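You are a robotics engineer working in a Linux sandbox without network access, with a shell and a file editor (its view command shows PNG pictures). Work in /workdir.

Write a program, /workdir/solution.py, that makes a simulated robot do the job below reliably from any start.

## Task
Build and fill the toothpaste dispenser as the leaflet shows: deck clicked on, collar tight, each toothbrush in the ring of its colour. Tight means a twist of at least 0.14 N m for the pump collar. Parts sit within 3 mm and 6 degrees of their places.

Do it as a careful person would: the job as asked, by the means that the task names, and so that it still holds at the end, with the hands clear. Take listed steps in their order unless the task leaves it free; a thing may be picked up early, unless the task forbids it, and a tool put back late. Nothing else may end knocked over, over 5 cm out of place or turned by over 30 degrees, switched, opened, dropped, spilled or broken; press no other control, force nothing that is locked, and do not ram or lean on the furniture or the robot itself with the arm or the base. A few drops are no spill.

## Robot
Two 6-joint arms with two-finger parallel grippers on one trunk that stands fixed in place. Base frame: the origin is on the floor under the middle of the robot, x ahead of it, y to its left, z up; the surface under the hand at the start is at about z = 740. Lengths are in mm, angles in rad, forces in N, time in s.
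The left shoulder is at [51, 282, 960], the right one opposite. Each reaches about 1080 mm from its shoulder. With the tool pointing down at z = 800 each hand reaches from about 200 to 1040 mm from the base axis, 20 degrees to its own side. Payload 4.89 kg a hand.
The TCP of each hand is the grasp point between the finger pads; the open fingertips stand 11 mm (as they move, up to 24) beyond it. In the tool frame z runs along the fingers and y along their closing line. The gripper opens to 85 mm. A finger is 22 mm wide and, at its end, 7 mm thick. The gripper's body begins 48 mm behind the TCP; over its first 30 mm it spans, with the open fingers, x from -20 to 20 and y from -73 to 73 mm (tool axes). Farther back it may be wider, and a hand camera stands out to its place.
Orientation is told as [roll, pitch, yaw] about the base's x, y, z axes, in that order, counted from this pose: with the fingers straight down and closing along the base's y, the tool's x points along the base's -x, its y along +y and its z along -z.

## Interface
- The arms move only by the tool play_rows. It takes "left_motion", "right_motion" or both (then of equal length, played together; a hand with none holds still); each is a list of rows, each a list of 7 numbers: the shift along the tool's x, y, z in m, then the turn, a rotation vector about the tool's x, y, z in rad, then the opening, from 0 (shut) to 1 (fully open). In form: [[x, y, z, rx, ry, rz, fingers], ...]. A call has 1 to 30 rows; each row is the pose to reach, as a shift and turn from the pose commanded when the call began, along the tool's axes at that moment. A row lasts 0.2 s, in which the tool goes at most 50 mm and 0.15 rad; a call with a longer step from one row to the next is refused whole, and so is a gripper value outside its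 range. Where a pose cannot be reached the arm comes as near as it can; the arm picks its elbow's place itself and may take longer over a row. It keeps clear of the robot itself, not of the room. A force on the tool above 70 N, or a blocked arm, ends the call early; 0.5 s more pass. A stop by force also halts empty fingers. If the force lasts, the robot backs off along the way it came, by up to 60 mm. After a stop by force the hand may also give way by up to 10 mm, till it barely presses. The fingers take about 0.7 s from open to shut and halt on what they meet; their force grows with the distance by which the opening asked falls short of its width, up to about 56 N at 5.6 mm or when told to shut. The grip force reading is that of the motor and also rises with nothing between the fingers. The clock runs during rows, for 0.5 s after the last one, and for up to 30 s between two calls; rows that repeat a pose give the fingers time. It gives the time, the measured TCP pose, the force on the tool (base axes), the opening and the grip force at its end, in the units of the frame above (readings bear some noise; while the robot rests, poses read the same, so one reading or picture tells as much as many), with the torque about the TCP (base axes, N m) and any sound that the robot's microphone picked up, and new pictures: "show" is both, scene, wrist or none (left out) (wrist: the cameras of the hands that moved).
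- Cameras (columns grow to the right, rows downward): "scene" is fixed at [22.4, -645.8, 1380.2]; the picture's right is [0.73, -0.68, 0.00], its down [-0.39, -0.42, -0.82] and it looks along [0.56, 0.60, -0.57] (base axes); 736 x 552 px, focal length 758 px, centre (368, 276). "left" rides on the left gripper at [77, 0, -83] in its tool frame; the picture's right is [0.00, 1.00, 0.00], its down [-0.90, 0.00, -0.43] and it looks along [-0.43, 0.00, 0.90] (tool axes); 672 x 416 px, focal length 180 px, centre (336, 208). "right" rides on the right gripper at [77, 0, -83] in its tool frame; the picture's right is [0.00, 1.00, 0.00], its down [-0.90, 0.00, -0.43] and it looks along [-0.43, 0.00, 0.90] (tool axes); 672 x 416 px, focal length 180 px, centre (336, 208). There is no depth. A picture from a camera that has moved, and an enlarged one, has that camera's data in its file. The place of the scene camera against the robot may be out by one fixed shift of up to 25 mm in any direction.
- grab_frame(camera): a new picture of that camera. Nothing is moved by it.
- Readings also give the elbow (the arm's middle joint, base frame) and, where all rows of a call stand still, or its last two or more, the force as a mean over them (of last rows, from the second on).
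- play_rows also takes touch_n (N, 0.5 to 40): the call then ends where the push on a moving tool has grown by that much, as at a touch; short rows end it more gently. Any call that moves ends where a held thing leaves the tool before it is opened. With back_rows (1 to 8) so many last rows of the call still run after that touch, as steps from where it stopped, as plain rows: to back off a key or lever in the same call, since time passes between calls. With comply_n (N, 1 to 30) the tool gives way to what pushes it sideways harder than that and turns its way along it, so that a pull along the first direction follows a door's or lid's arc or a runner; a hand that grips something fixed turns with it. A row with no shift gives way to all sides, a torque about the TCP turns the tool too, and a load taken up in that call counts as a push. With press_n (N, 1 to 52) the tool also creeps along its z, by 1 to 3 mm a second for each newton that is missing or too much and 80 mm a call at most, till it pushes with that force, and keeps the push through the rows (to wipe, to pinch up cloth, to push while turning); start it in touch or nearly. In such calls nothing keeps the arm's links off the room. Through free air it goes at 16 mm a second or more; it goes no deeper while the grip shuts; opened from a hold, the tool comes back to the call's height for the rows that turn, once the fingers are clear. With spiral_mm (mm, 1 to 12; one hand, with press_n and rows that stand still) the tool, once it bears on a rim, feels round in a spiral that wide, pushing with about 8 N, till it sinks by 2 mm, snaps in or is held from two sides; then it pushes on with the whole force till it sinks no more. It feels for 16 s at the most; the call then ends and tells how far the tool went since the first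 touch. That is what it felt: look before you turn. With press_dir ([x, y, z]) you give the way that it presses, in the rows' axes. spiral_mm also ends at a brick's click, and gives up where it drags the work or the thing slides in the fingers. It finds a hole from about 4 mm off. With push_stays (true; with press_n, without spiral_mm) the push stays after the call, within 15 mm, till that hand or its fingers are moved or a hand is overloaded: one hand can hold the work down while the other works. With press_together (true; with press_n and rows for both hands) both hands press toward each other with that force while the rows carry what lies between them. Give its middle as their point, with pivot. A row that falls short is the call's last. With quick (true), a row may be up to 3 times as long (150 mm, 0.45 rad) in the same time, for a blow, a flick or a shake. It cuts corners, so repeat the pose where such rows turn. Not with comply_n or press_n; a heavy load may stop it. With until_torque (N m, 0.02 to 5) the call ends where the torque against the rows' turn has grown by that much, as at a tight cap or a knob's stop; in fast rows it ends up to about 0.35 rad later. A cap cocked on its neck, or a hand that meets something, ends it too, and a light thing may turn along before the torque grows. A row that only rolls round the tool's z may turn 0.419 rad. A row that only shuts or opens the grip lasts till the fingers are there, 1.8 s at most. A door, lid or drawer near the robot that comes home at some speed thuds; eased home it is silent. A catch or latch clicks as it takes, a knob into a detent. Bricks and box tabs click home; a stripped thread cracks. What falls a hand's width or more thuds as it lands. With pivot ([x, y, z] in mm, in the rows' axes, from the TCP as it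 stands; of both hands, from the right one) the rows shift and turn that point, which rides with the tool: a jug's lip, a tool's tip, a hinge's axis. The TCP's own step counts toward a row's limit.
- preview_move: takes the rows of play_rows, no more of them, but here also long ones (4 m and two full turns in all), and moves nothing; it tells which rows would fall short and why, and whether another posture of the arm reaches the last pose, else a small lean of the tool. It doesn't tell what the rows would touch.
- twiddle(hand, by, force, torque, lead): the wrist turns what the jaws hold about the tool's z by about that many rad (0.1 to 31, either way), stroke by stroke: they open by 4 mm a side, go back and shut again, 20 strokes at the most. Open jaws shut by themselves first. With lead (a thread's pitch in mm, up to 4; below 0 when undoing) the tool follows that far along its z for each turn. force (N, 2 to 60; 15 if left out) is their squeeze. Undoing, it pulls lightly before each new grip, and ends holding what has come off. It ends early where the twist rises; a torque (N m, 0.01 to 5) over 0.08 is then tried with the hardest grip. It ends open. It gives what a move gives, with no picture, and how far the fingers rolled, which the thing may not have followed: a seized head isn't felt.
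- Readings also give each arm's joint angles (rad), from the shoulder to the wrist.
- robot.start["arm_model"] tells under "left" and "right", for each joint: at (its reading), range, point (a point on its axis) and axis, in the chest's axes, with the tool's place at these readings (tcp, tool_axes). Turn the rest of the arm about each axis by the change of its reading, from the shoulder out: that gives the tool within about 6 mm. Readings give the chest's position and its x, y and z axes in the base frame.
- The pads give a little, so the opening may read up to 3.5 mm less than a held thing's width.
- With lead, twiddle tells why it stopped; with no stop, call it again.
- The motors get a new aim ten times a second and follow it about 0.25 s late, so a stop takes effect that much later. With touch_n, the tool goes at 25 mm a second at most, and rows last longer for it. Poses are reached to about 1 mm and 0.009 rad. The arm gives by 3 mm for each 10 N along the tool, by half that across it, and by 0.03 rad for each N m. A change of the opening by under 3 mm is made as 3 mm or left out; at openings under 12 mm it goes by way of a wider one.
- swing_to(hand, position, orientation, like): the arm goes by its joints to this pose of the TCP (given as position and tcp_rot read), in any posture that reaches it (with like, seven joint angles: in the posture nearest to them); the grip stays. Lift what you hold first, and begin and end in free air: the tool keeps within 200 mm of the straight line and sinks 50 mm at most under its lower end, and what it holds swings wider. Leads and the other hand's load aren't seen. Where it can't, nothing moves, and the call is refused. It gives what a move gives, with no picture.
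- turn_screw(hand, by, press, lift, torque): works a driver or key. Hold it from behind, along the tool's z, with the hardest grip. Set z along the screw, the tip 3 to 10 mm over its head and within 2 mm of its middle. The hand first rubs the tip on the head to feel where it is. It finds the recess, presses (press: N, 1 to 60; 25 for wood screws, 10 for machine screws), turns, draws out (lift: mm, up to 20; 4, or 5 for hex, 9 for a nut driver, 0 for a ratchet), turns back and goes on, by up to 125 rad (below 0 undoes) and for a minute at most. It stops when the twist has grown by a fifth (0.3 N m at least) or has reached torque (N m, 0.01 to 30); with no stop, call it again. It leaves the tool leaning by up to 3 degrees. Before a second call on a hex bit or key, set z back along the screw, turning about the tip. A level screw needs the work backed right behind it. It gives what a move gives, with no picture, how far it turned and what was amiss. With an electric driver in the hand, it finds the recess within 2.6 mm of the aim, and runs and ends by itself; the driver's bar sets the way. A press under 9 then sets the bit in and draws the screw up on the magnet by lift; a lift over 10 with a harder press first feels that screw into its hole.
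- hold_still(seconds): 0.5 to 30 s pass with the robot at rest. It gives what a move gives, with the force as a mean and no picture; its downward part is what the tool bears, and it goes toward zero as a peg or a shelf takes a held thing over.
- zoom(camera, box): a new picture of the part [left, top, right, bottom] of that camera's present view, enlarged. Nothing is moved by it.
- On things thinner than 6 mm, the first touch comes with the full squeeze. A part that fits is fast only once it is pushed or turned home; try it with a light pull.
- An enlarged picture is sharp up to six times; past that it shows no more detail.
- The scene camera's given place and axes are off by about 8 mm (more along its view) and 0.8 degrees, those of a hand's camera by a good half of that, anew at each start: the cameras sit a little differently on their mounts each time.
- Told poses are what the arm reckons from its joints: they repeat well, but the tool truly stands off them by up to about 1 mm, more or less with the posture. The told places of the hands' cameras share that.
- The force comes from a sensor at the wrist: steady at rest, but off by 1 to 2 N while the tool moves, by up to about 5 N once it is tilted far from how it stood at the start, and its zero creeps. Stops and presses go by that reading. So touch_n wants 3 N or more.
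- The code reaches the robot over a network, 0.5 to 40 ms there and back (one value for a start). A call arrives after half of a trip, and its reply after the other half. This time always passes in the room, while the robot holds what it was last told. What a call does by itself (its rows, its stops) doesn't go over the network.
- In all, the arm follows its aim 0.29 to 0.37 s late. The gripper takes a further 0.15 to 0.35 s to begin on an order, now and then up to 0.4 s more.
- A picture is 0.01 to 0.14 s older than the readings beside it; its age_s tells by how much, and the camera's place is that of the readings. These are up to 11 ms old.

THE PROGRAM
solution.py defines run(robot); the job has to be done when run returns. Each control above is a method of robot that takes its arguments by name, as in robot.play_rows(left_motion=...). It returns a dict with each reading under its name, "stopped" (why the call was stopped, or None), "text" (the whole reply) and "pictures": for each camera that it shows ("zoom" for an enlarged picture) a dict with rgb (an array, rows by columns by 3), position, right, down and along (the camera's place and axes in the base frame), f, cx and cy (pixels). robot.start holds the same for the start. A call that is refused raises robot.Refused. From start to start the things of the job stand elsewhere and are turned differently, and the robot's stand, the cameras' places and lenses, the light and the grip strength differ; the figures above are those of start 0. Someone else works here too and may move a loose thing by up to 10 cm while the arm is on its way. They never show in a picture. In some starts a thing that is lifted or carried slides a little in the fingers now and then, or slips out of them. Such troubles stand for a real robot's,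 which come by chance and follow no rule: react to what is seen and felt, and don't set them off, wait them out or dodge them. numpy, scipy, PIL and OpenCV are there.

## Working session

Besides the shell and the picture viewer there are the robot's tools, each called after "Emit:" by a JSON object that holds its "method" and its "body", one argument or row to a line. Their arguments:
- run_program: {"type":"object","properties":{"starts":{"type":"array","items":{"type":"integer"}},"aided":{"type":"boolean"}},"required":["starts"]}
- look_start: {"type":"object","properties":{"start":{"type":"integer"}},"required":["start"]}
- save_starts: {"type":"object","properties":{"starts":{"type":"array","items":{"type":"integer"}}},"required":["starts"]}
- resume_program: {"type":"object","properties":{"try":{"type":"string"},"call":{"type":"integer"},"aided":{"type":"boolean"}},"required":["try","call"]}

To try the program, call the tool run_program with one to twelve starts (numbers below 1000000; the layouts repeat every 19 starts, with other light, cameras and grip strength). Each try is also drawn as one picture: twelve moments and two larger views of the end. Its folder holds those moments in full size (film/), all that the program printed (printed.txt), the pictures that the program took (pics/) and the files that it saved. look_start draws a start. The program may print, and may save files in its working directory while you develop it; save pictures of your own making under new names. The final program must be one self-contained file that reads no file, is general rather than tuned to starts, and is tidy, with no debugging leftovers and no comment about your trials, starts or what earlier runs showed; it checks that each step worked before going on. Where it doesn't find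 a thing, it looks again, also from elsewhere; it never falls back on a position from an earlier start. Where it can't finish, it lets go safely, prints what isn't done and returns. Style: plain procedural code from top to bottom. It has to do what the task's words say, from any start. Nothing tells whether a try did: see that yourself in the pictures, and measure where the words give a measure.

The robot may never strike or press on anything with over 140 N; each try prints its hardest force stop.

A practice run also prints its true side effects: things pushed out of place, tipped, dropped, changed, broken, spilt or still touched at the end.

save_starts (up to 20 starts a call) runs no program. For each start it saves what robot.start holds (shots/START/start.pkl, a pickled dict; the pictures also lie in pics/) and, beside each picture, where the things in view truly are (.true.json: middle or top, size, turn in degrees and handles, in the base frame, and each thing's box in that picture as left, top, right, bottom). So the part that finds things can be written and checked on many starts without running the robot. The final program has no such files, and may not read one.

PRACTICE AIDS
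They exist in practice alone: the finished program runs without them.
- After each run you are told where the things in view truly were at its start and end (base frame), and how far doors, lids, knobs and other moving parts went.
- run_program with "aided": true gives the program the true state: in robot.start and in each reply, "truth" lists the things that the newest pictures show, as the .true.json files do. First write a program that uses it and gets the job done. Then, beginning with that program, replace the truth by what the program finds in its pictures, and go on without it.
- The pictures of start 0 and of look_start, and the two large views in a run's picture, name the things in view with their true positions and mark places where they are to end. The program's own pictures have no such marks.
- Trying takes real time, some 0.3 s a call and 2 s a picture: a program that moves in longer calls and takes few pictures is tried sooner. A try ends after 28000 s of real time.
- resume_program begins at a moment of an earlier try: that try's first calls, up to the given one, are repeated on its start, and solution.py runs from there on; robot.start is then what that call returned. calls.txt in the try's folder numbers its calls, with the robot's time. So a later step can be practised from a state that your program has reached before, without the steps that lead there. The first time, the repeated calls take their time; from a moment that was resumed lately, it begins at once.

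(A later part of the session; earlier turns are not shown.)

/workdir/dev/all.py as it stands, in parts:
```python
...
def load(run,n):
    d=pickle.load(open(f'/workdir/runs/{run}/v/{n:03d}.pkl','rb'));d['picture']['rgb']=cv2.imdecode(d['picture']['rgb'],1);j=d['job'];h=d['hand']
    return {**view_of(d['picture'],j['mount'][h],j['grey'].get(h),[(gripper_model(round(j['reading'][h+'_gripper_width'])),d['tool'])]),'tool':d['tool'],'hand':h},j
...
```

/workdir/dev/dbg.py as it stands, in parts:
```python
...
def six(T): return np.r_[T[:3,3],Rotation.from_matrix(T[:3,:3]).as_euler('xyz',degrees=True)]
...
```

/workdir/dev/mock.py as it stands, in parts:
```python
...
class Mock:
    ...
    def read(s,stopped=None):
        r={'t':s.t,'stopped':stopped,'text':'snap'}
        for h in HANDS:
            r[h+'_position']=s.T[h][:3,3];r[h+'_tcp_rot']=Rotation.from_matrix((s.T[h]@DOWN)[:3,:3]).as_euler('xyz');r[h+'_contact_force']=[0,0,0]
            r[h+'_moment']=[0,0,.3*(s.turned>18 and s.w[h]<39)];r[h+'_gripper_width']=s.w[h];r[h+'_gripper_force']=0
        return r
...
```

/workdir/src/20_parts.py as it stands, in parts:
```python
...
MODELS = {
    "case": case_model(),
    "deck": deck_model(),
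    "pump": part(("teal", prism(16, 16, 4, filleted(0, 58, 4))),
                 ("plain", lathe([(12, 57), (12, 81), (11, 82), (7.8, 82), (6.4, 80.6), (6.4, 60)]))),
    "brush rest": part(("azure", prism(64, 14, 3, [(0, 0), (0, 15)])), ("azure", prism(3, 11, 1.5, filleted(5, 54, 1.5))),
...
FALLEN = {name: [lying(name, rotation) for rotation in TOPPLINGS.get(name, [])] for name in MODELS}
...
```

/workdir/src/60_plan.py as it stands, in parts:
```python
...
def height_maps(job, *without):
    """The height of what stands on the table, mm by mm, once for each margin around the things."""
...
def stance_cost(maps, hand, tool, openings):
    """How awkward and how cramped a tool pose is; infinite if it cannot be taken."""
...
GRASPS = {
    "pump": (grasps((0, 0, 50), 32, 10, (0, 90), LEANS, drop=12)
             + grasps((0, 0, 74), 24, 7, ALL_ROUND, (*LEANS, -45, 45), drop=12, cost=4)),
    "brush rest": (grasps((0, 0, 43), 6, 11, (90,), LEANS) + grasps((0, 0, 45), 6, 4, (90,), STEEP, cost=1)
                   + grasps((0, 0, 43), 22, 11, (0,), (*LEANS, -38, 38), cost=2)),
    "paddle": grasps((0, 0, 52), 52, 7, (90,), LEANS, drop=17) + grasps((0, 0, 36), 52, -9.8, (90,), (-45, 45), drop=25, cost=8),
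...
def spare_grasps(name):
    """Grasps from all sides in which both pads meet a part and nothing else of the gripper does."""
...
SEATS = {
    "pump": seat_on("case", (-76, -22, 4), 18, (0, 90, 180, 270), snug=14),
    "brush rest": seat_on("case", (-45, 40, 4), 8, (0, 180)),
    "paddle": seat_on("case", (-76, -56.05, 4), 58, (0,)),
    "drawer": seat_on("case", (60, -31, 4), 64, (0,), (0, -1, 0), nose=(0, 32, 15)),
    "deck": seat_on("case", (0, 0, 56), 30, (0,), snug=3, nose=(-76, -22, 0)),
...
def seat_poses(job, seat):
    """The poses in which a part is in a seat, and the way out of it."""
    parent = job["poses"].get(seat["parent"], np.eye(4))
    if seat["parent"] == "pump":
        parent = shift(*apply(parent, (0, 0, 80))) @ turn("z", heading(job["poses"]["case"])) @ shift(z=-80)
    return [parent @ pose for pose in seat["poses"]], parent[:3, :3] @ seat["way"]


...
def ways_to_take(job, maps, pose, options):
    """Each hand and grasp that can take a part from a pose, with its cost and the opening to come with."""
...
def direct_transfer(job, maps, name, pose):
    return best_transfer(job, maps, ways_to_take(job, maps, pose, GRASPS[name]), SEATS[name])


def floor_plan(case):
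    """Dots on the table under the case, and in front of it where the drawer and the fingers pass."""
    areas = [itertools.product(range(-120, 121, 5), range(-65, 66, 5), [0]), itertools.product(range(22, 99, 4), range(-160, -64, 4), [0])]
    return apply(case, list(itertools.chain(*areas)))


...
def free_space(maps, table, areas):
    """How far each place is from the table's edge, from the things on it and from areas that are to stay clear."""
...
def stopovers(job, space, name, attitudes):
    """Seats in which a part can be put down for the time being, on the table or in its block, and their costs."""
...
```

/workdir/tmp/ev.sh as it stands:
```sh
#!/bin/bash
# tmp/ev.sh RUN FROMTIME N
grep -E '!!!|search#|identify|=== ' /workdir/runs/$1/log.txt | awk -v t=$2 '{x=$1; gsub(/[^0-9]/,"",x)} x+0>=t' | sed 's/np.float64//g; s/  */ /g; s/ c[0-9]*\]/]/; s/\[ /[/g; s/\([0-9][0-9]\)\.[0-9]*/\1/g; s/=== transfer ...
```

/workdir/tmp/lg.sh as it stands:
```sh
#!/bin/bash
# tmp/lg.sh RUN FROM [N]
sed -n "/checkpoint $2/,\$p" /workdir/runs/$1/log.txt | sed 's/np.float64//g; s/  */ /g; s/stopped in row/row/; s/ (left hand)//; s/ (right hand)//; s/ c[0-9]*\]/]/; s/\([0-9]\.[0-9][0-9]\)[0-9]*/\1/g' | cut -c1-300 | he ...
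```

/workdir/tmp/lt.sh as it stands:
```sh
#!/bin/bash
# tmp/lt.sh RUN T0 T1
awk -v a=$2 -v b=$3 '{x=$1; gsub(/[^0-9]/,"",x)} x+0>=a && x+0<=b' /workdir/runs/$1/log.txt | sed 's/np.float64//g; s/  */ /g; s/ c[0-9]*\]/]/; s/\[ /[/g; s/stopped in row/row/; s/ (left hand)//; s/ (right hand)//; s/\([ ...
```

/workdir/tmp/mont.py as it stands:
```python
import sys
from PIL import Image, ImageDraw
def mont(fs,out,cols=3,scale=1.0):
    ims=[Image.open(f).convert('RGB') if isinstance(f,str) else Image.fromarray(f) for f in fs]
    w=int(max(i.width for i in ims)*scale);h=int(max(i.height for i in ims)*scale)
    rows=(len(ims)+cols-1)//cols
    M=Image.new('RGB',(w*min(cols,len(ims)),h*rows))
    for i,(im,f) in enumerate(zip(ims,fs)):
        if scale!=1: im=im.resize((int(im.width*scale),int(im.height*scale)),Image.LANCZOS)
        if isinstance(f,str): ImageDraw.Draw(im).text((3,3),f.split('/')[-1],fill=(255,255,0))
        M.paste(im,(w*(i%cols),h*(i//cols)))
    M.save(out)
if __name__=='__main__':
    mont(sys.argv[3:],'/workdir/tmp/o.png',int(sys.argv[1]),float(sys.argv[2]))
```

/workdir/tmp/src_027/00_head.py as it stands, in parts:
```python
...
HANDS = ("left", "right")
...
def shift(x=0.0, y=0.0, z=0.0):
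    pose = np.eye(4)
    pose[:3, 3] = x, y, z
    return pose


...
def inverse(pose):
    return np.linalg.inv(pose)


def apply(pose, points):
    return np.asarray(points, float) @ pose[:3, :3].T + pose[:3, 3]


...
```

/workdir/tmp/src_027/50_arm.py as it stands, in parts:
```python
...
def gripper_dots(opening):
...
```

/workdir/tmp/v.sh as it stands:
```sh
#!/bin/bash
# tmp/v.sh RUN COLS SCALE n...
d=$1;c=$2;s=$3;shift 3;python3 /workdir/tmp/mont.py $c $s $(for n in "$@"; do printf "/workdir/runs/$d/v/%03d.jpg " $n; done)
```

```bash
cd /workdir; ls runs/029_start72 runs/029_start72/cp; cat dev/dbg.py; for s in 13 14 17 18 81; do echo == $s; grep -E "collar|stroke|twist" runs/029_start$s/log.txt | grep -E "identify|search|stroke|twist|===|!!!" | sed 's/np.float64//g; s/  */ /g; s/ c[0-9]*\]/]/; s/\([0-9]\.[0-9]\)[0-9]*/\1/g' | cut -c1-100 | head -14; done
```

```text
runs/029_start72:
calls.txt
cp
film
film.png
log.txt
pics
printed.txt
solution.py
v

runs/029_start72/cp:
blue brush.pkl
brush rest.pkl
collar.pkl
deck.pkl
drawer.pkl
first beaker.pkl
green brush.pkl
paddle.pkl
pump.pkl
red brush.pkl
second beaker.pkl
soap holder.pkl
soap.pkl
tube.pkl
yellow brush.pkl

import warnings as _w;_w.filterwarnings("ignore",message="Gimbal")
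import pickle as _pickle, time as _time, os as _os, json as _json, glob as _glob
np.set_printoptions(precision=2,suppress=True,linewidth=200)
_N=[0]
def six(T): return np.r_[T[:3,3],Rotation.from_matrix(T[:3,:3]).as_euler('xyz',degrees=True)]
def note(job,*a):
    with open('log.txt','a') as f: print(f"[{job['reading']['t']:.0f}s c{_time.process_time():.0f}]",*a,file=f)
def draw(v,bodies,others=()):
    im=(255*(np.clip(v['rgb'],0,255)/255)**.8).astype(np.uint8)
    for i,(m,T) in enumerate(bodies):
        n,s=contour(m,T,v,bodies[:i]+bodies[i+1:]+list(others))
        for u in project(v,apply(T,edge_points(m,n,s))): im[int(round(u[1])):int(round(u[1]))+1,int(round(u[0]))]=(255,0,255)
    return im
def keep_picture(job,hand,picture,tool):
    _N[0]+=1;_os.makedirs('v',exist_ok=True)
    p=dict(picture);p['rgb']=cv2.imencode('.jpg',p['rgb'],[cv2.IMWRITE_JPEG_QUALITY,97,cv2.IMWRITE_JPEG_SAMPLING_FACTOR,cv2.IMWRITE_JPEG_SAMPLING_FACTOR_444])[1]
    j={k:v for k,v in job.items() if k not in('robot','reading','views','free')};j['reading']={k:v for k,v in job['reading'].items() if k not in('pictures','arm_model')}
    _pickle.dump(dict(picture=p,hand=hand,tool=tool,job=j),open(f'v/{_N[0]:03d}.pkl','wb'))
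def show_fit(job,name,view,pose,found):
    old=job['poses'].get(name,pose);m=MODELS[name]['middle']
    note(job,f'  fit#{_N[0]}',name,np.round(found,2),'d',apply(pose,m)-apply(old,m),np.degrees(rotation_vector(pose@inverse(old))))
    im=draw(view,[(MODELS[name],pose)],others(job,name));cv2.putText(im,f'{_N[0]} {name} {np.round(found,2)}',(5,20),0,0.7,(255,255,0),2)
    cv2.imwrite(f'v/{_N[0]:03d}.jpg',im[...,::-1],[cv2.IMWRITE_JPEG_QUALITY,92,cv2.IMWRITE_JPEG_SAMPLING_FACTOR,cv2.IMWRITE_JPEG_SAMPLING_FACTOR_444])
_NAMES={'dispenser case':'case','brush rest':'brush rest','paste pump':'pump','push paddle':'paddle','floss drawer':'drawer','mint toothpaste':'tube','small beaker':'first beaker','soap holder':'soap holder','amber soap':'soap','top deck':'deck','pump collar':'collar',**{c+' toothbrush':c+' brush' for c in('red','yellow','green','blue')}}
def true_poses(items):
    P={}
    for t in items:
        n=_NAMES.get(t['name'])
        if n is None: continue
        c=t['centre']
        if n=='tube': T=shift(c[0],c[1],753)@turn('z',t['yaw'])@turn('x',97.2)@shift(0,0,-77.5)
        else: T=shift(*c)@turn('z',t['yaw'])@shift(*-MODELS[n]['middle']);T[2,3]=t['foot_top_z'][0]
        if n=='first beaker' and n in P and np.linalg.norm((P[n]-T)[:3,3])>20: n='second beaker'
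        P[n]=T
    if 'paddle' in P: P['paddle block']=P['paddle']@shift(0,45,-4)
    for k,c in enumerate(('yellow','blue','red','green')):
        if c+' brush' in P: P['brush block']=P[c+' brush']@shift(67.5-45*k,0,-4)
    return P
def layout_truth(s):
    items=[]
    for d in _glob.glob('/workdir/shots/*'):
        if int(d.split('/')[-1])%19==s%19:
            for f in _glob.glob(d+'/pics/*.true.json'):
                j=_json.load(open(f));items+=j if isinstance(j,list) else j['things']
    f=f'/workdir/runs/009_start{s%19}/truth.pkl'
    if _os.path.exists(f): items+=_pickle.load(open(f,'rb'))
    return true_poses(items)
RESUME=None
def checkpoint(job,name):
    j={k:v for k,v in job.items() if k not in('robot','reading')}
    _os.makedirs('cp',exist_ok=True);_pickle.dump(j,open(f'cp/{name}.pkl','wb'));note(job,'## checkpoint',name,'t',job['reading']['t'])
def restore(job):
    if not RESUME: return False
    job.update(_pickle.load(open(f'/workdir/runs/{RESUME[0]}/cp/{RESUME[1]}.pkl','rb')));return True
def extra_text(r):
    return ' | '.join(l for l in r['text'].split('\n') if not l.startswith(('t:','left_','right_','chest','truth','left joints allow','right joints allow')) and l.strip()).split('; the commanded')[0].replace('the force on the tool changed by as much as was asked','touch')[:400]
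def heard(job,hand):
    x=extra_text(job['reading'])
    if x: note(job,'   >',x)
def show_search(job,name,views,spot,pose,support):
    note(job,f'  search#{_N[0]}',len(views),name,round(support,2),'spot',spot[:2],'middle',apply(pose,MODELS[name]['middle']),six(pose)[3:])
    im=np.hstack([draw(v,[(MODELS[name],pose)],others(job,*job['lost'])) for v in views])
    cv2.imwrite(f'v/{_N[0]:03d}.jpg',im[...,::-1],[cv2.IMWRITE_JPEG_QUALITY,92,cv2.IMWRITE_JPEG_SAMPLING_FACTOR,cv2.IMWRITE_JPEG_SAMPLING_FACTOR_444])
== 13
[127s] identify collar 0.3 [ 801.8 130.6 740. 0. 0. -101.5]
[697s] === transfer collar left 1.8 60 [ 0. -0. 26.0 180. 0. -60. ] pump
[734s] !!! DROP collar [ 768.5 -106.0 851.4]
[763s] identify collar 0.0 [ 572.6 -395.7 759. 90. 0. -126.5]
[790s] search#104 4 collar 0.3 spot [ 767.7 -106.1] middle [776.8 -83.7 827.3] [ 89.7 0.4 -176. ]
[790s] === transfer collar right 8.2 60 [ 0. 14.1 26.1 180. 45. 90. ] pump
[910s] stroke 240 [0.0 1.1 5.8] [-2.4 0.7 7.4]
[946s] stroke 240 [ 0.1 -0.4 5.4] [-1.1 -2.3 4.8]
[983s] stroke 240 [ 0.2 -0.1 4.1] [-2.1 -0.7 6.5]
[1016s] stroke 240 [ 0.0 -0.4 3.4] [-0.7 -0.5 4.9]
[1069s] final twist [0.1 0.1 0.1 0.1 0.1 0.2 0.1]
[1069s] stroke 240 [-0.2 -0.7 2.3] [-0.9 -0.4 0.8]
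== 14
[120s] identify collar 0.4 [ 454.2 194.0 740. 0. 0. -114.6]
[508s] === transfer collar left 1.2 60 [ -0. -0. 26.0 -180. 0. -90. ] pump
[545s] !!! DROP collar [ 675.7 -147.2 849.4]
[575s] identify collar 0.1 [676.4 134.2 759. 90. 0. 112.8]
[602s] search#90 4 collar 0.5 spot [ 675.7 -147.2] middle [ 676.6 -145.9 824.0] [ 0.9 -0. -80.2]
[648s] stroke 240 [-0.1 1.6 4.5] [1.7 6.4 6.2]
[682s] stroke 240 [0.4 0.7 3.3] [-0.1 -0.3 4. ]
[714s] stroke 240 [0.5 0.7 1.5] [0.3 0.7 4.7]
[746s] stroke 240 [ 0.3 0.8 -0.4] [-0.6 0.9 6.6]
[802s] final twist [0.1 0.1 0.1 0.1 0.1 0.1 0.2]
[802s] stroke 240 [-0.2 0.9 -0.1] [ 0.8 0.7 -0.1]
== 17
[126s] identify collar 0.4 [ 498.2 431.0 740. 0. 0. -148.3]
[524s] === transfer collar left 1.2 60 [ -0. 0. 26.0 180. 0. 0. ] pump
[550s] !!! DROP collar [629.5 200.0 854.1]
[568s] identify collar 0.3 [597.5 206.3 740. 0. 0. -71.8]
[568s] === transfer collar left 5.9 60 [ -7.3 4.2 30.1 180. -25. -30. ] pump
[652s] stroke 240 [ 0.0 -0.4 5.8] [ 0.5 -0.3 5. ]
[687s] stroke 240 [ 0.3 -0.4 4.3] [-0.7 -0.9 6.6]
[719s] stroke 240 [ 0.8 -0.2 3.4] [-1.1 -0.4 6.1]
[755s] stroke 240 [ 0.7 -0.6 2.4] [-1. -0.2 6.1]
[811s] final twist [0.1 0.1 0.1 0.1 0.1 0.1 0.2]
[811s] stroke 240 [ 1.2 -0.0 1.7] [ 1. -1.3 -0.5]
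== 18
[122s] identify collar 0.5 [731.5 23.0 740. 0. 0. 58.1 ]
[516s] === transfer collar left 1.2 60 [ 0. -0. 26.0 180. 0. 120. ] pump
[538s] !!! DROP collar [667.7 69.2 851.8]
[555s] identify collar 0.0 [ 461.2 -346.8 740. 0. 0. -13.4]
[582s] search#94 4 collar 0.5 spot [667.3 69.1] middle [664.2 68.5 816.4] [ 0.5 -0. -53.3]
[582s] === transfer collar left 1.2 60 [ -0. -0. 26.0 -180. 0. -120. ] pump
[667s] stroke 240 [-0.2 -0.9 5.0] [-0.8 0.7 6.6]
[704s] stroke 240 [ 0.1 -0.7 4.3] [0.7 2.8 6.2]
[736s] stroke 240 [ 0.5 -0.6 3.6] [-1.4 0.3 6.7]
[770s] stroke 240 [0.2 0.0 3.0] [0.1 2.2 6.3]
[814s] final twist [0.1 0.1 0.1 0.1 0.2 ]
[814s] stroke 240 [ 0.4 -0.0 2.6] [-0.4 0. -0.2]
== 81
[118s] identify collar 0.4 [ 639.1 429.7 740. 0. 0. -177.9]
[895s] === transfer collar left 1.2 60 [ -0. 0. 26.0 180. 0. 0. ] pump
[921s] !!! DROP collar [578.9 116.0 850.8]
[938s] identify collar 0.0 [591.4 140.4 759. 90. 0. -77.4]
[965s] search#135 4 collar 0.5 spot [578.6 115.7] middle [579.6 117.9 816.9] [ 0.4 0. -50.7]
[965s] === transfer collar left 1.7 60 [ 0. -0. 26.0 180. 0. -60. ] pump
[1049s] stroke 230 [ 0.4 -0.3 5.3] [0. 0.2 6.2]
[1081s] stroke 230 [0.5 0.1 3.9] [-0.5 1.5 4.4]
[1113s] stroke 230 [ 0.2 -0.0 2.5] [ 0.7 -0.2 6.3]
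[1147s] stroke 230 [0.8 0.3 0.8] [-1.1 1.3 4.6]
[1206s] final twist [0.0 0.1 0.1 0.1 0.1 0.1 0.2 0.2]
[1206s] stroke 230 [ 0.8 -0.1 -0.2] [-0.1 1.1 -0.7]
```

```bash
cd /workdir; tmp/v.sh 029_start72 2 0.8 86 92 87 93
```

```text
(no output)
```

View /workdir/tmp/o.png

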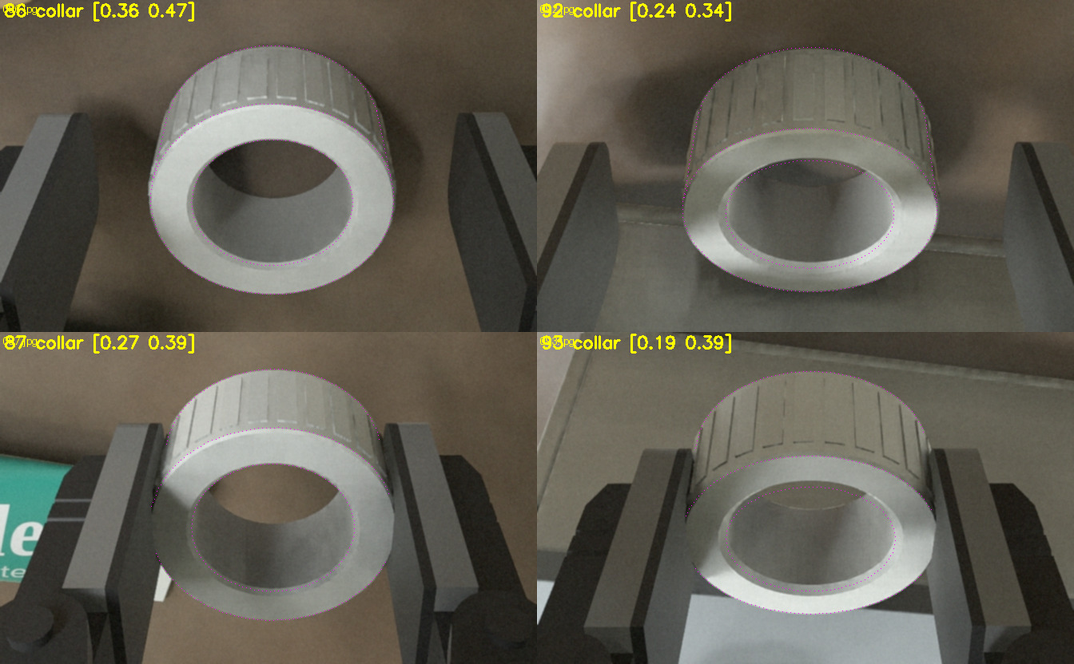

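```bash
cd /workdir; tmp/lg.sh 029_start6 paddle 400 | sed -n '/DROP/,/GAVE UP/p' | grep -v "fit#.*case" | cut -c1-150 | head -64
```

```text
[336s] !!! DROP paddle [712.48 143.64 867.16]
[338s] > heard: thud
[340s] TRAVEL FAILED left False [709.62 50.66 885.16 179.97 0.33 163.62]
[352s] identify paddle 0.55 [ 773.76 126.38 742.2 90. 0. -105.25]
[378s] search#63 4 paddle 0.52 spot [746.26 133.88] middle [746.32 134.19 742.2 ] [-90. 0. 74.7]
[378s] === transfer collar left 0.1 60 [ 0. -0. 26.03 180. -0. 150. ] None
[412s] fit#64 collar [0.48 0.5 ] d [0.09 0.67 0. ] [0. 0. 0.24]
[421s] fit#65 collar [0.42 0.48] d [ 0.49 -0.63 -0.78] [-0.63 -0.81 -0.22]
[424s] gripped collar 37.2 44.2 [-0.3 0.1 0.2]
[427s] fit#66 collar [0.28 0.4 ] d [ 0.31 -0.2 -1.39] [ 0.11 -0.21 -0.21]
[433s] fit#67 collar [0.46 0.46] d [-0.05 0.47 -0.05] [0.02 0.08 0.02]
[433s] insert collar [-0. 0.] left 22.38 off [-0.22 -0.24 22.38]
[443s] fit#68 collar [0.46 0.48] d [-0.13 -0.2 0.11] [ 0.08 -0.18 -0. ]
[443s] insert collar [ 0. -0.] left -0.61 off [-0.3 -0.01 -0.61]
[500s] identify leaflet 0.46 [1020.82 -100.55 740. 0. 0. -83.71]
[500s] identify paddle block 0.47 [ 681.41 372.37 740. 0. 0. -101.37]
[500s] identify brush block 0.46 [ 807.24 -380.95 740. 0. 0. 85.13]
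[500s] identify paddle 0.0 [ 637.06 381.16 744. 0. 0. -101.05]
[500s] identify red brush 0.32 [ 805.02 -403.51 744. 0. 0. -96.1 ]
[500s] identify yellow brush 0.37 [ 812.27 -313.94 744. 0. 0. -96.79]
[500s] identify green brush 0.36 [ 801.19 -448.35 744. 0. 0. -96.14]
[500s] identify blue brush 0.33 [ 808.58 -358.69 744. 0. 0. -96.51]
[500s] identify first beaker 0.44 [ 712.58 -250.77 740. 0. 0. -62.82]
[500s] identify second beaker 0.37 [ 702.2 -402.52 740. 0. 0. 121.75]
[500s] identify tube 0.35 [506.73 376.28 763.01 97.2 0. 149.19]
[500s] identify soap 0.33 [ 502.89 -309.67 740. 0. 0. -106.31]
[500s] identify drawer 0.51 [577.48 157.38 740. 0. 0. 4.25]
[500s] identify soap holder 0.57 [ 604.9 -313.88 740. 0. 0. -127.99]
[500s] identify collar 0.62 [809. 299.23 740. 0. 0. 15.65]
[536s] lag left [ 0.8 -1. 1.6]
[570s] lag left [1.22 1.82 0. ]
[578s] identify leaflet 0.51 [1020.93 -100.14 740. 0. 0. -83.72]
[578s] identify paddle block 0.43 [ 681.5 372.25 740. 0. 0. -101.28]
[578s] identify brush block 0.47 [ 807.02 -380.63 740. 0. 0. 85.07]
[578s] identify paddle 0.0 [ 637.01 380.62 744. 0. 0. -102.07]
[578s] identify red brush 0.38 [ 804.77 -403.18 744. 0. 0. -96.18]
[578s] identify yellow brush 0.36 [ 812.24 -313.67 744. 0. 0. -96.71]
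[578s] identify green brush 0.4 [ 801.03 -448.01 744. 0. 0. -98.53]
[578s] identify blue brush 0.39 [ 808.55 -358.44 744. 0. 0. -96. ]
[578s] identify first beaker 0.38 [ 712.58 -250.66 740. 0. 0. 123.61]
[578s] identify second beaker 0.36 [ 702.21 -402.24 740. 0. 0. 120.2 ]
[578s] identify tube 0.34 [506.67 376.27 763.01 97.2 0. 149.11]
[578s] identify soap 0.38 [ 502.77 -309.34 740. 0. 0. 73.61]
[578s] identify drawer 0.52 [577.73 157.22 740. 0. 0. 4.17]
[578s] identify soap holder 0.55 [ 605.13 -313.72 740. 0. 0. -128.05]
[578s] identify collar 0.54 [ 808.96 299.07 740. 0. 0. -136.18]
[578s] !!! GAVE UP paddle
[693s] !!! DROP drawer [622.4 39.28 851.98]
[696s] TRAVEL FAILED left False [ 583.94 -54.63 788.58 -179.98 -0.53 -16.49]
[714s] identify drawer 0.54 [ 594.65 82.28 770. 180. 0. -122.77]
[742s] search#99 4 drawer 0.63 spot [602.21 77.41] middle [602.54 77.26 755. ] [-180. 0. -122.83]
[742s] === transfer drawer left 6.5 78 [ 0. 0. 2.97 0. -0. 90. ] None
[766s] fit#100 drawer [0.59 0.61] d [0.15 0.14 0. ] [-0. -0. -0.01]
[774s] fit#101 drawer [0.48 0.52] d [0.16 0.05 0. ] [-0. -0. 0.]
[777s] gripped drawer 56.0 44.1 [-1. 0.7 -0.4]
[780s] fit#102 drawer [0.38 0.43] d [ 0.01 0.35 -0.3 ] [-0.12 -0.22 0.17]
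[784s] fit#103 drawer [0.45 0.46] d [-0.08 -0.09 -0.01] [-0.15 -0.06 -0.07]
[784s] insert drawer [-0. 0.] left 22.12 off [ 0.54 1.1 22.12]
[794s] lag left [1.22 0.91 1.46]
[794s] fit#104 drawer [0.45 0.45] d [ 0.09 -0.31 0.01] [ 0.02 0.1 -0.04]
[794s] insert drawer [ 0. -0.] left -0.35 off [ 0.45 -0.3 -0.35]
[800s] === transfer drawer left 8.7 78 [-0. -8.51 6.49 0. 45. 90. ] None
[813s] fit#105 drawer [0.66 0.69] d [-1.36 1.31 0. ] [0. 0. 0.14]
[821s] fit#106 drawer [0.64 0.66] d [0.01 0.07 0. ] [-0. -0. -0.01]
```

```bash
cd /workdir; tmp/ev.sh 029_start10 150 60
```

```text
[178s] !!! DROP pump [627 36 884]
[197s] identify pump 0.39 [572 111 756 90 0. 60]
[224s] search#37 4 pump 0.5 spot [607 90] middle [607 90 756 ] [90 0. 60]
[224s] T pump left 8.6 None
[290s] T pump left 8.7 case
[353s] T brush rest left 1.3 case
[383s] identify brush rest 0.42 [641 134 740 0. 0. 128]
[383s] T brush rest right 2.1 case
[422s] !!! DROP brush rest [694 -29 862]
[438s] identify brush rest 0.12 [690 -27 740 0. 0. -84]
[466s] search#67 4 brush rest 0.54 spot [694 -29] middle [694 -41 799] [2.83 30 -90]
[466s] T brush rest right 2.6 case
[502s] identify brush rest 0.1 [689 -22 740 0. 0. 94]
[530s] search#75 4 brush rest 0.53 spot [695 -41] middle [694 -41 800] [2.76 30 -90]
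[530s] T brush rest right 4.3 case
[567s] identify brush rest 0.1 [683 -23 754 90 0. 88]
[595s] search#83 4 brush rest 0.53 spot [695 -41] middle [695 -41 800] [2.05 30 -90]
[595s] T brush rest left 4.5 case
[659s] identify brush rest 0.08 [708 -20 754 90 0. -83]
[687s] search#91 4 brush rest 0.54 spot [694 -40] middle [695 -41 799] [2.21 30 -90]
[687s] T brush rest right 5.9 case
[733s] identify brush rest 0.15 [701 -27 740 0. 0. 82]
[761s] search#99 4 brush rest 0.54 spot [695 -40] middle [695 -41 799] [2.16 30 -90]
[761s] T brush rest left 7.3 case
[821s] identify brush rest 0.11 [689 -22 740 0. 0. 95]
[850s] search#107 4 brush rest 0.53 spot [694 -41] middle [695 -41 799] [2.32 30 -90 ]
[850s] T brush rest right 8.4 case
[888s] identify brush rest 0.11 [693 -28 740 0. 0. 102]
[916s] search#115 4 brush rest 0.54 spot [695 -41 ] middle [695 -41 799] [2.47 30 -90 ]
[916s] T brush rest left 8.9 case
[977s] identify brush rest 0.14 [698 -26 740 0. 0. -93]
[1005s] search#123 4 brush rest 0.54 spot [694 -40] middle [695 -41 799] [2.85 30 -90]
[1005s] T brush rest right 9.2 case
[1050s] identify brush rest 0.11 [690 -26 740 0. 0. -85]
[1078s] search#131 4 brush rest 0.54 spot [695 -40] middle [695 -40 800] [2.67 30 -91 ]
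[1078s] T brush rest left 11 case
[1142s] identify brush rest 0.09 [696 -24 740 0. 0. -80]
[1170s] search#139 4 brush rest 0.54 spot [694 -39] middle [695 -39 800] [2.86 30 -91]
[1170s] T brush rest right 12 case
[1204s] identify brush rest 0.09 [693 -22 740 0. 0. -80 ]
[1233s] search#147 4 brush rest 0.54 spot [695 -39] middle [695 -39 800] [2.34 30 -91 ]
[1233s] T brush rest left 13 case
[1298s] identify brush rest 0.09 [702 -13 740 0. 0. 83]
[1327s] search#155 4 brush rest 0.55 spot [695 -39] middle [695 -39 800] [2.71 30 -91]
[1327s] T brush rest right 14 case
[1353s] !!! GAVE UP brush rest
[1353s] T paddle left 0.0 case
[1387s] !!! DROP paddle [606 6.46 863]
[1405s] identify paddle 0.25 [533 -67 742 -90 0. -172]
[1432s] search#166 4 paddle 0.4 spot [537 -95 ] middle [538 -95 752] [87 20 7.26]
[1432s] T deck left 0.6 None
[1549s] identify leaflet 0.43 [906 -72 740 0. 0. -86]
[1549s] identify paddle block 0.41 [587 271 740 0. 0. -86]
[1549s] identify brush block 0.35 [650 -329 740 0. 0. -86]
[1549s] identify paddle 0.0 [541 267 744 0. 0. -87]
[1549s] identify red brush 0.35 [652 -352 744 0. 0. -87 ]
[1549s] identify yellow brush 0.32 [646 -262 744 0. 0. -85]
[1549s] identify green brush 0.34 [654 -397 744 0. 0. -87]
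[1549s] identify blue brush 0.33 [649 -307 744 0. 0. -85]
[1549s] identify first beaker 0.26 [471 -471 740 0. 0. 178 ]
```

```bash
cd /workdir; export OMP_NUM_THREADS=1; cat dev/all.py; cat > tmp/t1.py <<'E'
exec(open('/workdir/dev/all.py').read())
import pickle
for run,cp,name in (('029_start6','drawer','paddle'),('029_start10','drawer','paddle'),('029_start11','drawer','paddle'),('029_start14','yellow brush','red brush'),('029_start13','yellow brush','red brush'),('029_start13','red brush','tube')):
    job=pickle.load(open(f'/workdir/runs/{run}/cp/{cp}.pkl','rb'));job['failed']=[]
    P=job['poses'];rel=inverse(P['case'])@P[name]
    print(run,name,'middle in case',apply(rel,MODELS[name]['middle']),six(rel)[3:], 'extent',apply(rel,MODELS[name]['extremes']).min(0),apply(rel,MODELS[name]['extremes']).max(0))
    opts=GRASPS[name]+spare_grasps(name)
    print('  takes',len(ways_to_take(job,height_maps(job,name),P[name],opts)),'alone',len(ways_to_take(job,height_maps(job,*P),P[name],opts)),'without case',len(ways_to_take(job,height_maps(job,name,*job['built']),P[name],opts)))
E
python tmp/t1.py; tmp/lt.sh 029_start10 466 502 170
```

```text
import glob,sys,pickle,time
for f in sorted(glob.glob('/workdir/src/*.py'))+['/workdir/dev/dbg.py']: exec(compile(open(f).read(),f,'exec'))
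sys.path.insert(0,'/workdir/tmp')
from mont import mont
def load(run,n):
    d=pickle.load(open(f'/workdir/runs/{run}/v/{n:03d}.pkl','rb'));d['picture']['rgb']=cv2.imdecode(d['picture']['rgb'],1);j=d['job'];h=d['hand']
    return {**view_of(d['picture'],j['mount'][h],j['grey'].get(h),[(gripper_model(round(j['reading'][h+'_gripper_width'])),d['tool'])]),'tool':d['tool'],'hand':h},j
PAL=np.array([(220,220,220),(150,220,220),(120,130,90),(110,70,50),(220,160,80),(255,255,0),(255,0,0),(0,255,0),(0,0,255),(0,140,120),(60,160,255),(0,0,0)],np.uint8)
029_start6 paddle middle in case [-166.18  -43.61    2.2 ] [90.    0.    0.71] extent [-192.52  -72.42    0.  ] [-139.84  -14.8     4.4 ]
  takes 5 alone 10 without case 8
029_start10 paddle middle in case [  15.6  -112.74   12.97] [ 87.63  20.33 104.1 ] extent [ -17.84 -144.      1.03] [ 49.05 -81.48  24.9 ]
  takes 23 alone 34 without case 29
029_start11 paddle middle in case [ -2.58 -10.35   2.2 ] [-90.     0.    -4.03] extent [-30.47 -40.55   0.  ] [25.3  19.86  4.4 ]
  takes 0 alone 8 without case 8
029_start14 red brush middle in case [-145.8   -81.96    7.43] [-89.12  61.89 179.6 ] extent [-157.84 -175.01    0.13] [-136.24   11.08   16.55]
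  takes 1 alone 29 without case 1
029_start13 red brush middle in case [-127.28  -19.24    6.9 ] [ -79.37  -86.3  -177.79] extent [-155.69 -110.51    0.14] [-98.25  72.04  13.49]
  takes 0 alone 48 without case 37
029_start13 tube middle in case [  44.18 -140.7    14.47] [97.67 -6.67 92.1 ] extent [ -33.24 -162.03    0.3 ] [ 121.94 -111.77   35.9 ]
  takes 0 alone 166 without case 50
[466s] search#67 4 brush rest 0.54 spot [694.76 -29.44] middle [694.87 -41.37 799.68] [2.83 30. -90.68]
[466s] === transfer brush rest right 2.6 28 [-0. -0. 56.6 -180. 0. -90. ] case
[482s] fit#68 brush rest [0.48 0.52] d [0.42 0.13 0. ] [0. -0. -0.01]
[489s] > row 6: touch
[502s] identify brush rest 0.1 [689.29 -22.9 740. 0. 0. 94.98]
```

```bash
cd /workdir; export OMP_NUM_THREADS=1; cat > tmp/t2.py <<'E'
exec(open('/workdir/dev/all.py').read())
for run,cp,name in (('029_start6','drawer','paddle'),('029_start10','drawer','paddle')):
    job=pickle.load(open(f'/workdir/runs/{run}/cp/{cp}.pkl','rb'));job['failed']=[]
    P=job['poses'];maps=height_maps(job,name)
    takes=ways_to_take(job,maps,P[name],GRASPS[name]+spare_grasps(name))
    print([(t['hand'],six(t['grasp']['tool']).round().tolist()) for t in takes[:6]])
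    space = free_space(maps, job["table"], [floor_plan(job["poses"]["case"])])
    stops=stopovers(job,space,name,FALLEN[name]);print(len(stops),job['homes'].keys())
    n=[len(ways_to_take(job,maps,s['poses'][0],GRASPS[name])) for s,_ in stops];print(n)
    print(sum(direct_transfer(job,maps,name,s['poses'][0]) is not None for s,_ in stops))
    print([six(g['tool']).round().tolist() for g in spare_grasps(name) if abs(g["tool"][:3, 1]).max() > 0.96 and abs(g["tool"][:3, 2]).max() < 0.72][:4])
    (t,),way=seat_poses(job,SEATS[name])
    for g in GRASPS[name][-4:]:
        print([ (stance_cost(maps,h,shift(z=25)@t@g['tool'],(52,59)),stance_cost(maps,h,shift(z=62)@t@g['tool'],(52,)),stance_cost(maps,h,job['homes'][name]@g['tool'],(52,59))) for h in HANDS], apply(FALLEN[name][0]@g['tool'],gripper_dots(52))[:,2].min(),apply(g['tool'],gripper_dots(52))[:,2].min())
E
python tmp/t2.py;  tmp/v.sh 029_start10 1 1 68
```

```text
[('left', [0.0, 19.0, 28.0, 90.0, 0.0, -0.0]), ('left', [0.0, 19.0, 28.0, -90.0, 0.0, 180.0]), ('right', [0.0, 19.0, 28.0, 90.0, 0.0, -0.0]), ('right', [0.0, 19.0, 28.0, -90.0, 0.0, 180.0]), ('right', [0.0, 22.0, 58.0, 180.0, 45.0, 90.0])]
114 dict_keys(['paddle'])
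[0, 0, 0, 4, 0, 0, 2, 0, 0, 4, 0, 0, 0, 0, 0, 0, 0, 1, 0, 0, 1, 2, 0, 0, 2, 0, 0, 0, 2, 0, 2, 1, 0, 0, 1, 2, 2, 4, 1, 0, 0, 2, 1, 0, 1, 3, 0, 0, 3, 0, 2, 2, 1, 0, 0, 2, 2, 0, 2, 1, 0, 0, 1, 2, 2, 4, 1, 0, 0, 2, 1, 0, 1, 3, 0, 0, 3, 0, 2, 2, 1, 0, 0, 2, 0, 0, 0, 4, 0, 0, 2, 0, 0, 4, 0, 0, 0, 0, 0, 0, 0, 1, 0, 0, 1, 2, 0, 0, 2, 0, 0, 0, 14, 14]
25
[[0.0, 14.0, 43.0, -180.0, -45.0, -90.0], [0.0, 14.0, 43.0, 180.0, 45.0, 90.0], [0.0, 14.0, 14.0, 0.0, -45.0, 90.0], [0.0, 14.0, 14.0, 0.0, 45.0, -90.0]]
[(np.float64(2.2554626090350562), np.float64(2.2554626090350562), np.float64(2.2916580543779648)), (np.float64(2.326166045087136), np.float64(2.326166045087136), inf)] 550.8238692124633 35.151471862576145
[(inf, inf, np.float64(2.522501108669737)), (np.float64(2.4879932202718433), np.float64(2.4879932202718433), inf)] 550.8238692124633 35.15147186257614
[(inf, inf, np.float64(2.269962445285465)), (inf, inf, inf)] 741.3514718625762 35.151471862576145
[(inf, inf, np.float64(2.544196922384792)), (inf, inf, inf)] 741.3514718625762 35.151471862576145
[('right', [-9.0, 16.0, 28.0, -90.0, 0.0, -150.0]), ('right', [-5.0, 18.0, 28.0, -90.0, 0.0, -165.0]), ('right', [-9.0, 16.0, 28.0, 90.0, 0.0, 30.0]), ('right', [-5.0, 18.0, 28.0, 90.0, 0.0, 15.0]), ('right', [-13.0, 13.0, 28.0, -90.0, 0.0, -135.0]), ('left', [-9.0, 16.0, 28.0, -90.0, 0.0, -150.0])]
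114 dict_keys(['paddle'])
[4, 2, 0, 0, 1, 0, 0, 0, 3, 0, 0, 0, 0, 0, 0, 2, 0, 0, 0, 0, 0, 3, 4, 1, 0, 0, 0, 0, 2, 4, 1, 0, 0, 1, 0, 4, 3, 2, 3, 0, 0, 4, 4, 4, 2, 0, 0, 0, 0, 4, 4, 0, 0, 3, 0, 3, 2, 4, 1, 0, 0, 1, 0, 4, 3, 2, 3, 0, 0, 4, 4, 4, 2, 0, 0, 0, 0, 4, 4, 0, 0, 3, 0, 3, 4, 2, 0, 0, 1, 0, 0, 0, 3, 0, 0, 0, 0, 0, 0, 2, 0, 0, 0, 0, 0, 3, 4, 1, 0, 0, 0, 0, 17, 17]
50
[[0.0, 14.0, 43.0, -180.0, -45.0, -90.0], [0.0, 14.0, 43.0, 180.0, 45.0, 90.0], [0.0, 14.0, 14.0, 0.0, -45.0, 90.0], [0.0, 14.0, 14.0, 0.0, 45.0, -90.0]]
[(np.float64(2.285720841845833), np.float64(2.285720841845833), np.float64(2.2606344254015114)), (np.float64(2.309244800609648), np.float64(2.309244800609648), np.float64(2.3257496295098443))] 550.8238692124633 35.151471862576145
[(np.float64(2.528438423513149), np.float64(2.528438423513149), inf), (np.float64(2.504914464749334), np.float64(2.504914464749334), np.float64(2.488624729996552))] 550.8238692124633 35.15147186257614
[(np.float64(3.413366006351131), np.float64(3.476485336069054), np.float64(2.255449980770328)), (np.float64(2.582132021924197), np.float64(2.2821320219241974), inf)] 741.3514718625762 35.151471862576145
[(np.float64(3.6878257214892685), np.float64(3.7509450512071916), inf), (np.float64(2.832027243434781), np.float64(2.532027243434781), inf)] 741.3514718625762 35.151471862576145
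```

View /workdir/tmp/o.png

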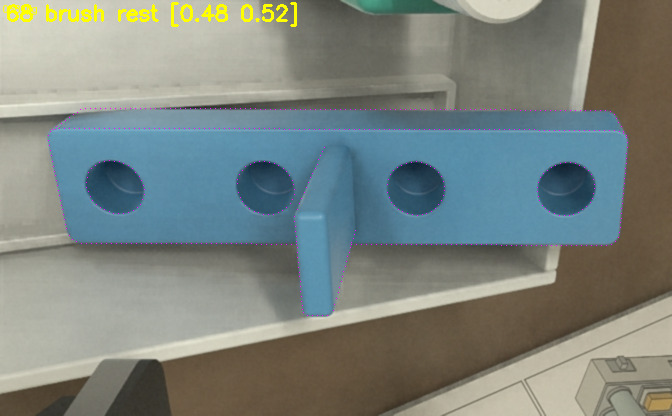

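```bash
cd /workdir; tmp/lg.sh 029_start11 tube 400 | grep -E "===|placed|pinch|!!!|>|search" | cut -c1-130 | head -40; echo; tmp/ev.sh 029_start17 820 45
```

```text
[1527s] === transfer tube left 5.5 57 [ 0. 11.58 61.58 180. 45. 90. ] pump
[1582s] > row 13: touch
[1605s] pinch 3.2 0.1 [ 0.2 -1.4 1.5]
[1610s] placed tube 1.66 2.09
[1610s] === transfer red brush right 1.3 25 [ -0. -2.84 184.35 -180. 12. -90. ] deck
[1674s] placed red brush 0.39 0.27
[1674s] === transfer yellow brush right 2.4 25 [ -0. -2.84 184.35 -180. 12. -90. ] deck
[1698s] !!! DROP yellow brush [819.52 6.18 928.91]
[1700s] > heard: thud
[1761s] search#214 3 yellow brush 0.4 spot [928.21 16.34] middle [907.78 19.01 777.49] [63.47 32.64 83.14]
[1761s] === transfer yellow brush left 11.3 35 [ 5.47 20.42 100. 75. -90. 0. ] None
[1844s] > row 8: touch
[1850s] > row 7: touch
[1860s] > row 8: touch
[1870s] > row 7: touch
[1880s] > row 7: touch
[1890s] > row 7: touch
[1899s] > row 4: touch
[1906s] > row 5: touch
[1914s] > row 3: touch
[1924s] > row 8: touch
[1933s] > row 3: touch
[1942s] > row 6: touch
[1952s] > row 5: touch
[1963s] > row 4: touch
[1973s] > row 8: touch
[1982s] > row 4: touch
[1997s] > row 5: touch
[2001s] > row 4: touch
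[2009s] > row 5: touch
[2019s] > row 4: touch
[2028s] > row 7: touch
[2036s] > row 4: touch
[2044s] > row 4: touch
[2051s] > row 5: touch
[2060s] > row 5: touch
[2070s] > row 8: touch
[2077s] > row 4: touch
[2087s] > row 7: touch
[2094s] > row 6: touch

[850s] !!! DROP soap holder [595 -49 874]
[870s] identify soap holder 0.55 [504 -109 756 -180 0. 164]
[897s] search#113 4 soap holder 0.77 spot [504 -109] middle [504 -109 748 ] [180 0. -15]
[897s] T soap holder right 10 None
[959s] T soap holder right 10 None
[991s] identify soap holder 0.52 [506 -110 765 90 0. -90]
[1018s] search#127 4 soap holder 0.62 spot [498 -110] middle [498 -109 765 ] [90 -0. -90]
[1018s] T soap holder left 11 None
[1085s] T soap holder left 1.2 deck
[1130s] T soap right 0.2 soap holder
[1164s] !!! DROP soap [698 3.45 867]
[1194s] identify soap 0.0 [547 487 740 0. 0. 86]
[1220s] search#151 4 soap 0.48 spot [699 3.66] middle [679 -25 828] [0.73 -1.18 -94]
[1220s] T soap right 0.4 soap holder
[1584s] T soap left 0.5 soap holder
[1947s] T soap right 3.5 soap holder
[2302s] T soap left 4.1 soap holder
[2671s] T soap right 6.6 soap holder
[3045s] T soap left 7.6 soap holder
[3400s] T soap right 10 soap holder
[3778s] T soap left 10 soap holder
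[4124s] T soap right 18 soap holder
[4500s] T soap left 18 soap holder
[4858s] T soap right 21 soap holder
[5228s] T soap left 21 soap holder
[5616s] T soap right 25 soap holder
[5989s] !!! GAVE UP soap
[5989s] T first beaker left 0.0 deck
[6364s] T first beaker right 0.7 deck
[6417s] identify first beaker 0.55 [825 95 761 86 0. -101]
[6444s] search#1569 4 first beaker 0.53 spot [787 103] middle [787 102 764 ] [86 -0. -101]
[6444s] T first beaker right 8.5 None
[6525s] T first beaker right 4.3 deck
[6546s] identify first beaker 0.49 [659 -123 761 86 0. -93]
[6572s] search#1582 4 first beaker 0.55 spot [620 -121] middle [620 -121 764 ] [86 -0. -93]
[6572s] T first beaker right 4.5 deck
[6961s] T first beaker right 8.0 deck
[6996s] identify first beaker 0.44 [631 -122 761 86 0. -93]
[7023s] search#1662 4 first beaker 0.56 spot [592 -120] middle [592 -120 764 ] [86 0. -93]
[7023s] T first beaker left 8.1 deck
[7172s] !!! GAVE UP first beaker
[7172s] T second beaker right 0.0 deck
[7172s] T second beaker right 1.5 deck
[7172s] T second beaker left 2.3 deck
[7172s] T second beaker right 3.1 deck
```

```bash
cd /workdir; tmp/lt.sh 029_start17 1100 1300 140 | head -36; tmp/lt.sh 029_start11 1570 1612 150; tmp/lg.sh 029_start11 "yellow brush" 2000 | grep -E "===|placed|pinch|!!!|search|insert" | cut -c1-130 | sed -n '3,7p;36,56p'
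```

```text
[1100s] gripped soap holder 61.9 49.8 [0.2 -0.8 -0.1]
[1104s] fit#135 soap holder [0.21 0.31] d [-0.58 -0.02 -1.11] [-0.58 0.08 -0.41]
[1112s] fit#136 deck [0.46] d [-0.11 0.35 0. ] [0. 0. -0.02]
[1112s] fit#137 soap holder [0.3 0.34] d [-0.44 0.21 0.23] [0.09 -0.35 0.07]
[1112s] insert soap holder [-0. 0.] left 23.38 off [-0.04 -0.32 23.38]
[1122s] fit#138 deck [0.39] d [0.09 -0. 0. ] [0. 0. -0.01]
[1122s] fit#139 soap holder [0.31 0.31] d [-0.05 0.04 0.07] [0.04 0.15 0.02]
[1122s] insert soap holder [0. -0.] left 2.36 off [-0.08 -0.38 2.36]
[1130s] fit#140 deck [0.42] d [0.09 0.09 0. ] [0. 0. 0.03]
[1130s] fit#141 soap holder [0.4 0.4] d [-0.5 -0.52 -0.09] [0.04 -0.12 0.13]
[1130s] placed soap holder 0.72 0.18
[1130s] ## checkpoint soap t 1129.5
[1130s] === transfer soap right 0.2 74 [-0. -0. 30.85 -180. 0. -90. ] soap holder
[1147s] fit#142 soap [0.73 0.73] d [0.83 0.43 0. ] [0. 0. 0.16]
[1154s] fit#143 soap [0.6 0.61] d [0.16 -0.19 0. ] [0. 0. -0.08]
[1157s] gripped soap 52.1 49.7 [0.4 1. 0.1]
[1160s] fit#144 soap [0.55 0.61] d [0.02 -0.62 -0.27] [-0.16 0.05 -0.01]
[1164s] !!! DROP soap [698.78 3.45 867.57]
[1168s] TRAVEL FAILED right False [635.85 60.54 872.78 179.99 0.28 -176.57]
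[1194s] identify soap 0.0 [547.25 487.41 740. 0. 0. 86.45]
[1220s] search#151 4 soap 0.48 spot [699.11 3.66] middle [679.26 -25.1 828.06] [0.73 -1.18 -94.59]
[1220s] === transfer soap right 0.4 74 [-0. -0. 30.85 -180. 0. -90. ] soap holder
[1245s] fit#152 soap [0.66 0.74] d [1.05 0.76 0. ] [-0. -0. -0.36]
[1252s] fit#153 soap [0.52 0.66] d [0.18 0.08 0.13] [1.25 0.25 0.48]
[1255s] gripped soap 52.1 49.6 [0. 1.2 0.1]
[1258s] fit#154 soap [0.46 0.53] d [0.41 0.51 0.27] [1.24 0.16 -0.22]
[1262s] fit#155 deck [0.49] d [1.27 0.61 0. ] [0. 0. -0.]
[1262s] fit#156 soap holder [0.36] d [0.12 -0.44 -0.04] [-0. -0.01 0.17]
[1262s] fit#157 soap [0.57 0.47] d [0.03 0.04 0.04] [0.08 -0.08 0.1 ]
[1262s] insert soap [-0. 0.] left 30.24 off [-0.5 0.38 30.24]
[1268s] > row 6: touch
[1268s] fit#158 deck [0.42] d [0.13 0.04 0. ] [0. 0. 0.]
[1268s] fit#159 soap holder [0.38] d [-0.2 0.01 -0.03] [0. -0.02 0.01]
[1268s] fit#160 soap [0.58 0.6 ] d [-0.24 0.11 -0.06] [0.01 -0.02 0.02]
[1268s] insert soap [0. -0.] left 12.31 off [0.18 -0.23 12.31]
[1274s] > row 6: touch
[1571s] fit#188 deck [0.44] d [1.58 0.4 0. ] [0. 0. 0.13]
[1571s] fit#189 pump [0.44] d [0.7 -0.13 0.07] [-0.07 0.03 0.17]
[1571s] fit#190 tube [0.18 0.46] d [1.26 -0.1 1.74] [0.06 -0.65 -0.04]
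[1571s] insert tube [-0. 0.] left 42.37 off [-0.21 -0.55 42.37]
[1582s] > row 13: touch
[1582s] fit#191 deck [0.41] d [-0.36 -0.02 0. ] [0. 0. 0.01]
[1582s] fit#192 pump [0.36] d [0.28 0.02 0.06] [-0. 0.04 0.02]
[1582s] fit#193 tube [0.43 0.49] d [-0.23 -0.1 -0.33] [-0.06 -0.01 0.05]
[1582s] insert tube [0. -0.] left 1.5 off [-0.53 0.16 1.5 ]
[1605s] pinch 3.2 0.1 [0.2 -1.4 1.5]
[1610s] fit#194 deck [0.54] d [-0.39 -0.19 0. ] [0. 0. -0.04]
[1610s] fit#195 pump [0.] d [0. 0. 0.] [0. 0. 0.]
[1610s] fit#196 tube [0.42 0.39] d [-1.35 0.97 0.03] [0.46 -0.4 2.01]
[1610s] placed tube 1.66 2.09
[1610s] ## checkpoint red brush t 1610.5
[1610s] === transfer red brush right 1.3 25 [-0. -2.84 184.35 -180. 12. -90. ] deck
[1761s] search#214 3 yellow brush 0.4 spot [928.21 16.34] middle [907.78 19.01 777.49] [63.47 32.64 83.14]
[1761s] === transfer yellow brush left 11.3 35 [ 5.47 20.42 100. 75. -90. 0. ] None
[1835s] insert yellow brush [-0. 0.] left 26.27 off [ 0.58 -1.51 26.27]
[1844s] insert yellow brush [ 0. -0.] left 6.15 off [0.29 0.04 6.15]
[1850s] insert yellow brush [-0.6 0. ] left 5.27 off [-0.12 -0.33 5.27]
[2114s] insert yellow brush [-1.22 -0.45] left 1.68 off [-1.59 0.91 1.68]
[2120s] === transfer yellow brush right 9.6 35 [ 0. 18.31 110.57 -180. -60. -90. ] None
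[2166s] insert yellow brush [-0. 0.] left 53.54 off [-0.75 2.39 53.54]
[2172s] insert yellow brush [ 0. -0.] left 36.67 off [ 0.55 -4.79 36.67]
[2182s] insert yellow brush [-0.6 0. ] left 0.88 off [ 0.31 -0.11 0.88]
[2188s] === transfer yellow brush right 1.7 34 [ -0. -2.84 184.35 -180. 12. -90. ] deck
[2263s] insert yellow brush [-0. 0.] left 76.2 off [ 0.27 0.16 76.2 ]
[2280s] insert yellow brush [ 0. -0.] left 0.27 off [ 7.47 -1.52 0.27]
[2288s] placed yellow brush 0.53 0.58
[2288s] === transfer green brush right 1.6 34 [ -0. -2.84 184.35 -180. 12. -90. ] deck
[2318s] insert green brush [-0. 0.] left 79.55 off [-1.81 -0.48 79.55]
[2333s] insert green brush [ 0. -0.] left 1.15 off [ 1.35 -0.29 1.15]
[2342s] placed green brush 1.38 0.87
[2342s] === transfer blue brush right 1.3 34 [ -0. -0. 184.65 -180. 0. -90. ] deck
[2366s] insert blue brush [-0. 0.] left 77.6 off [ 0.26 0.32 77.6 ]
[2380s] insert blue brush [ 0. -0.] left 1.35 off [0.38 0.76 1.35]
[2389s] placed blue brush 0.82 0.21
```

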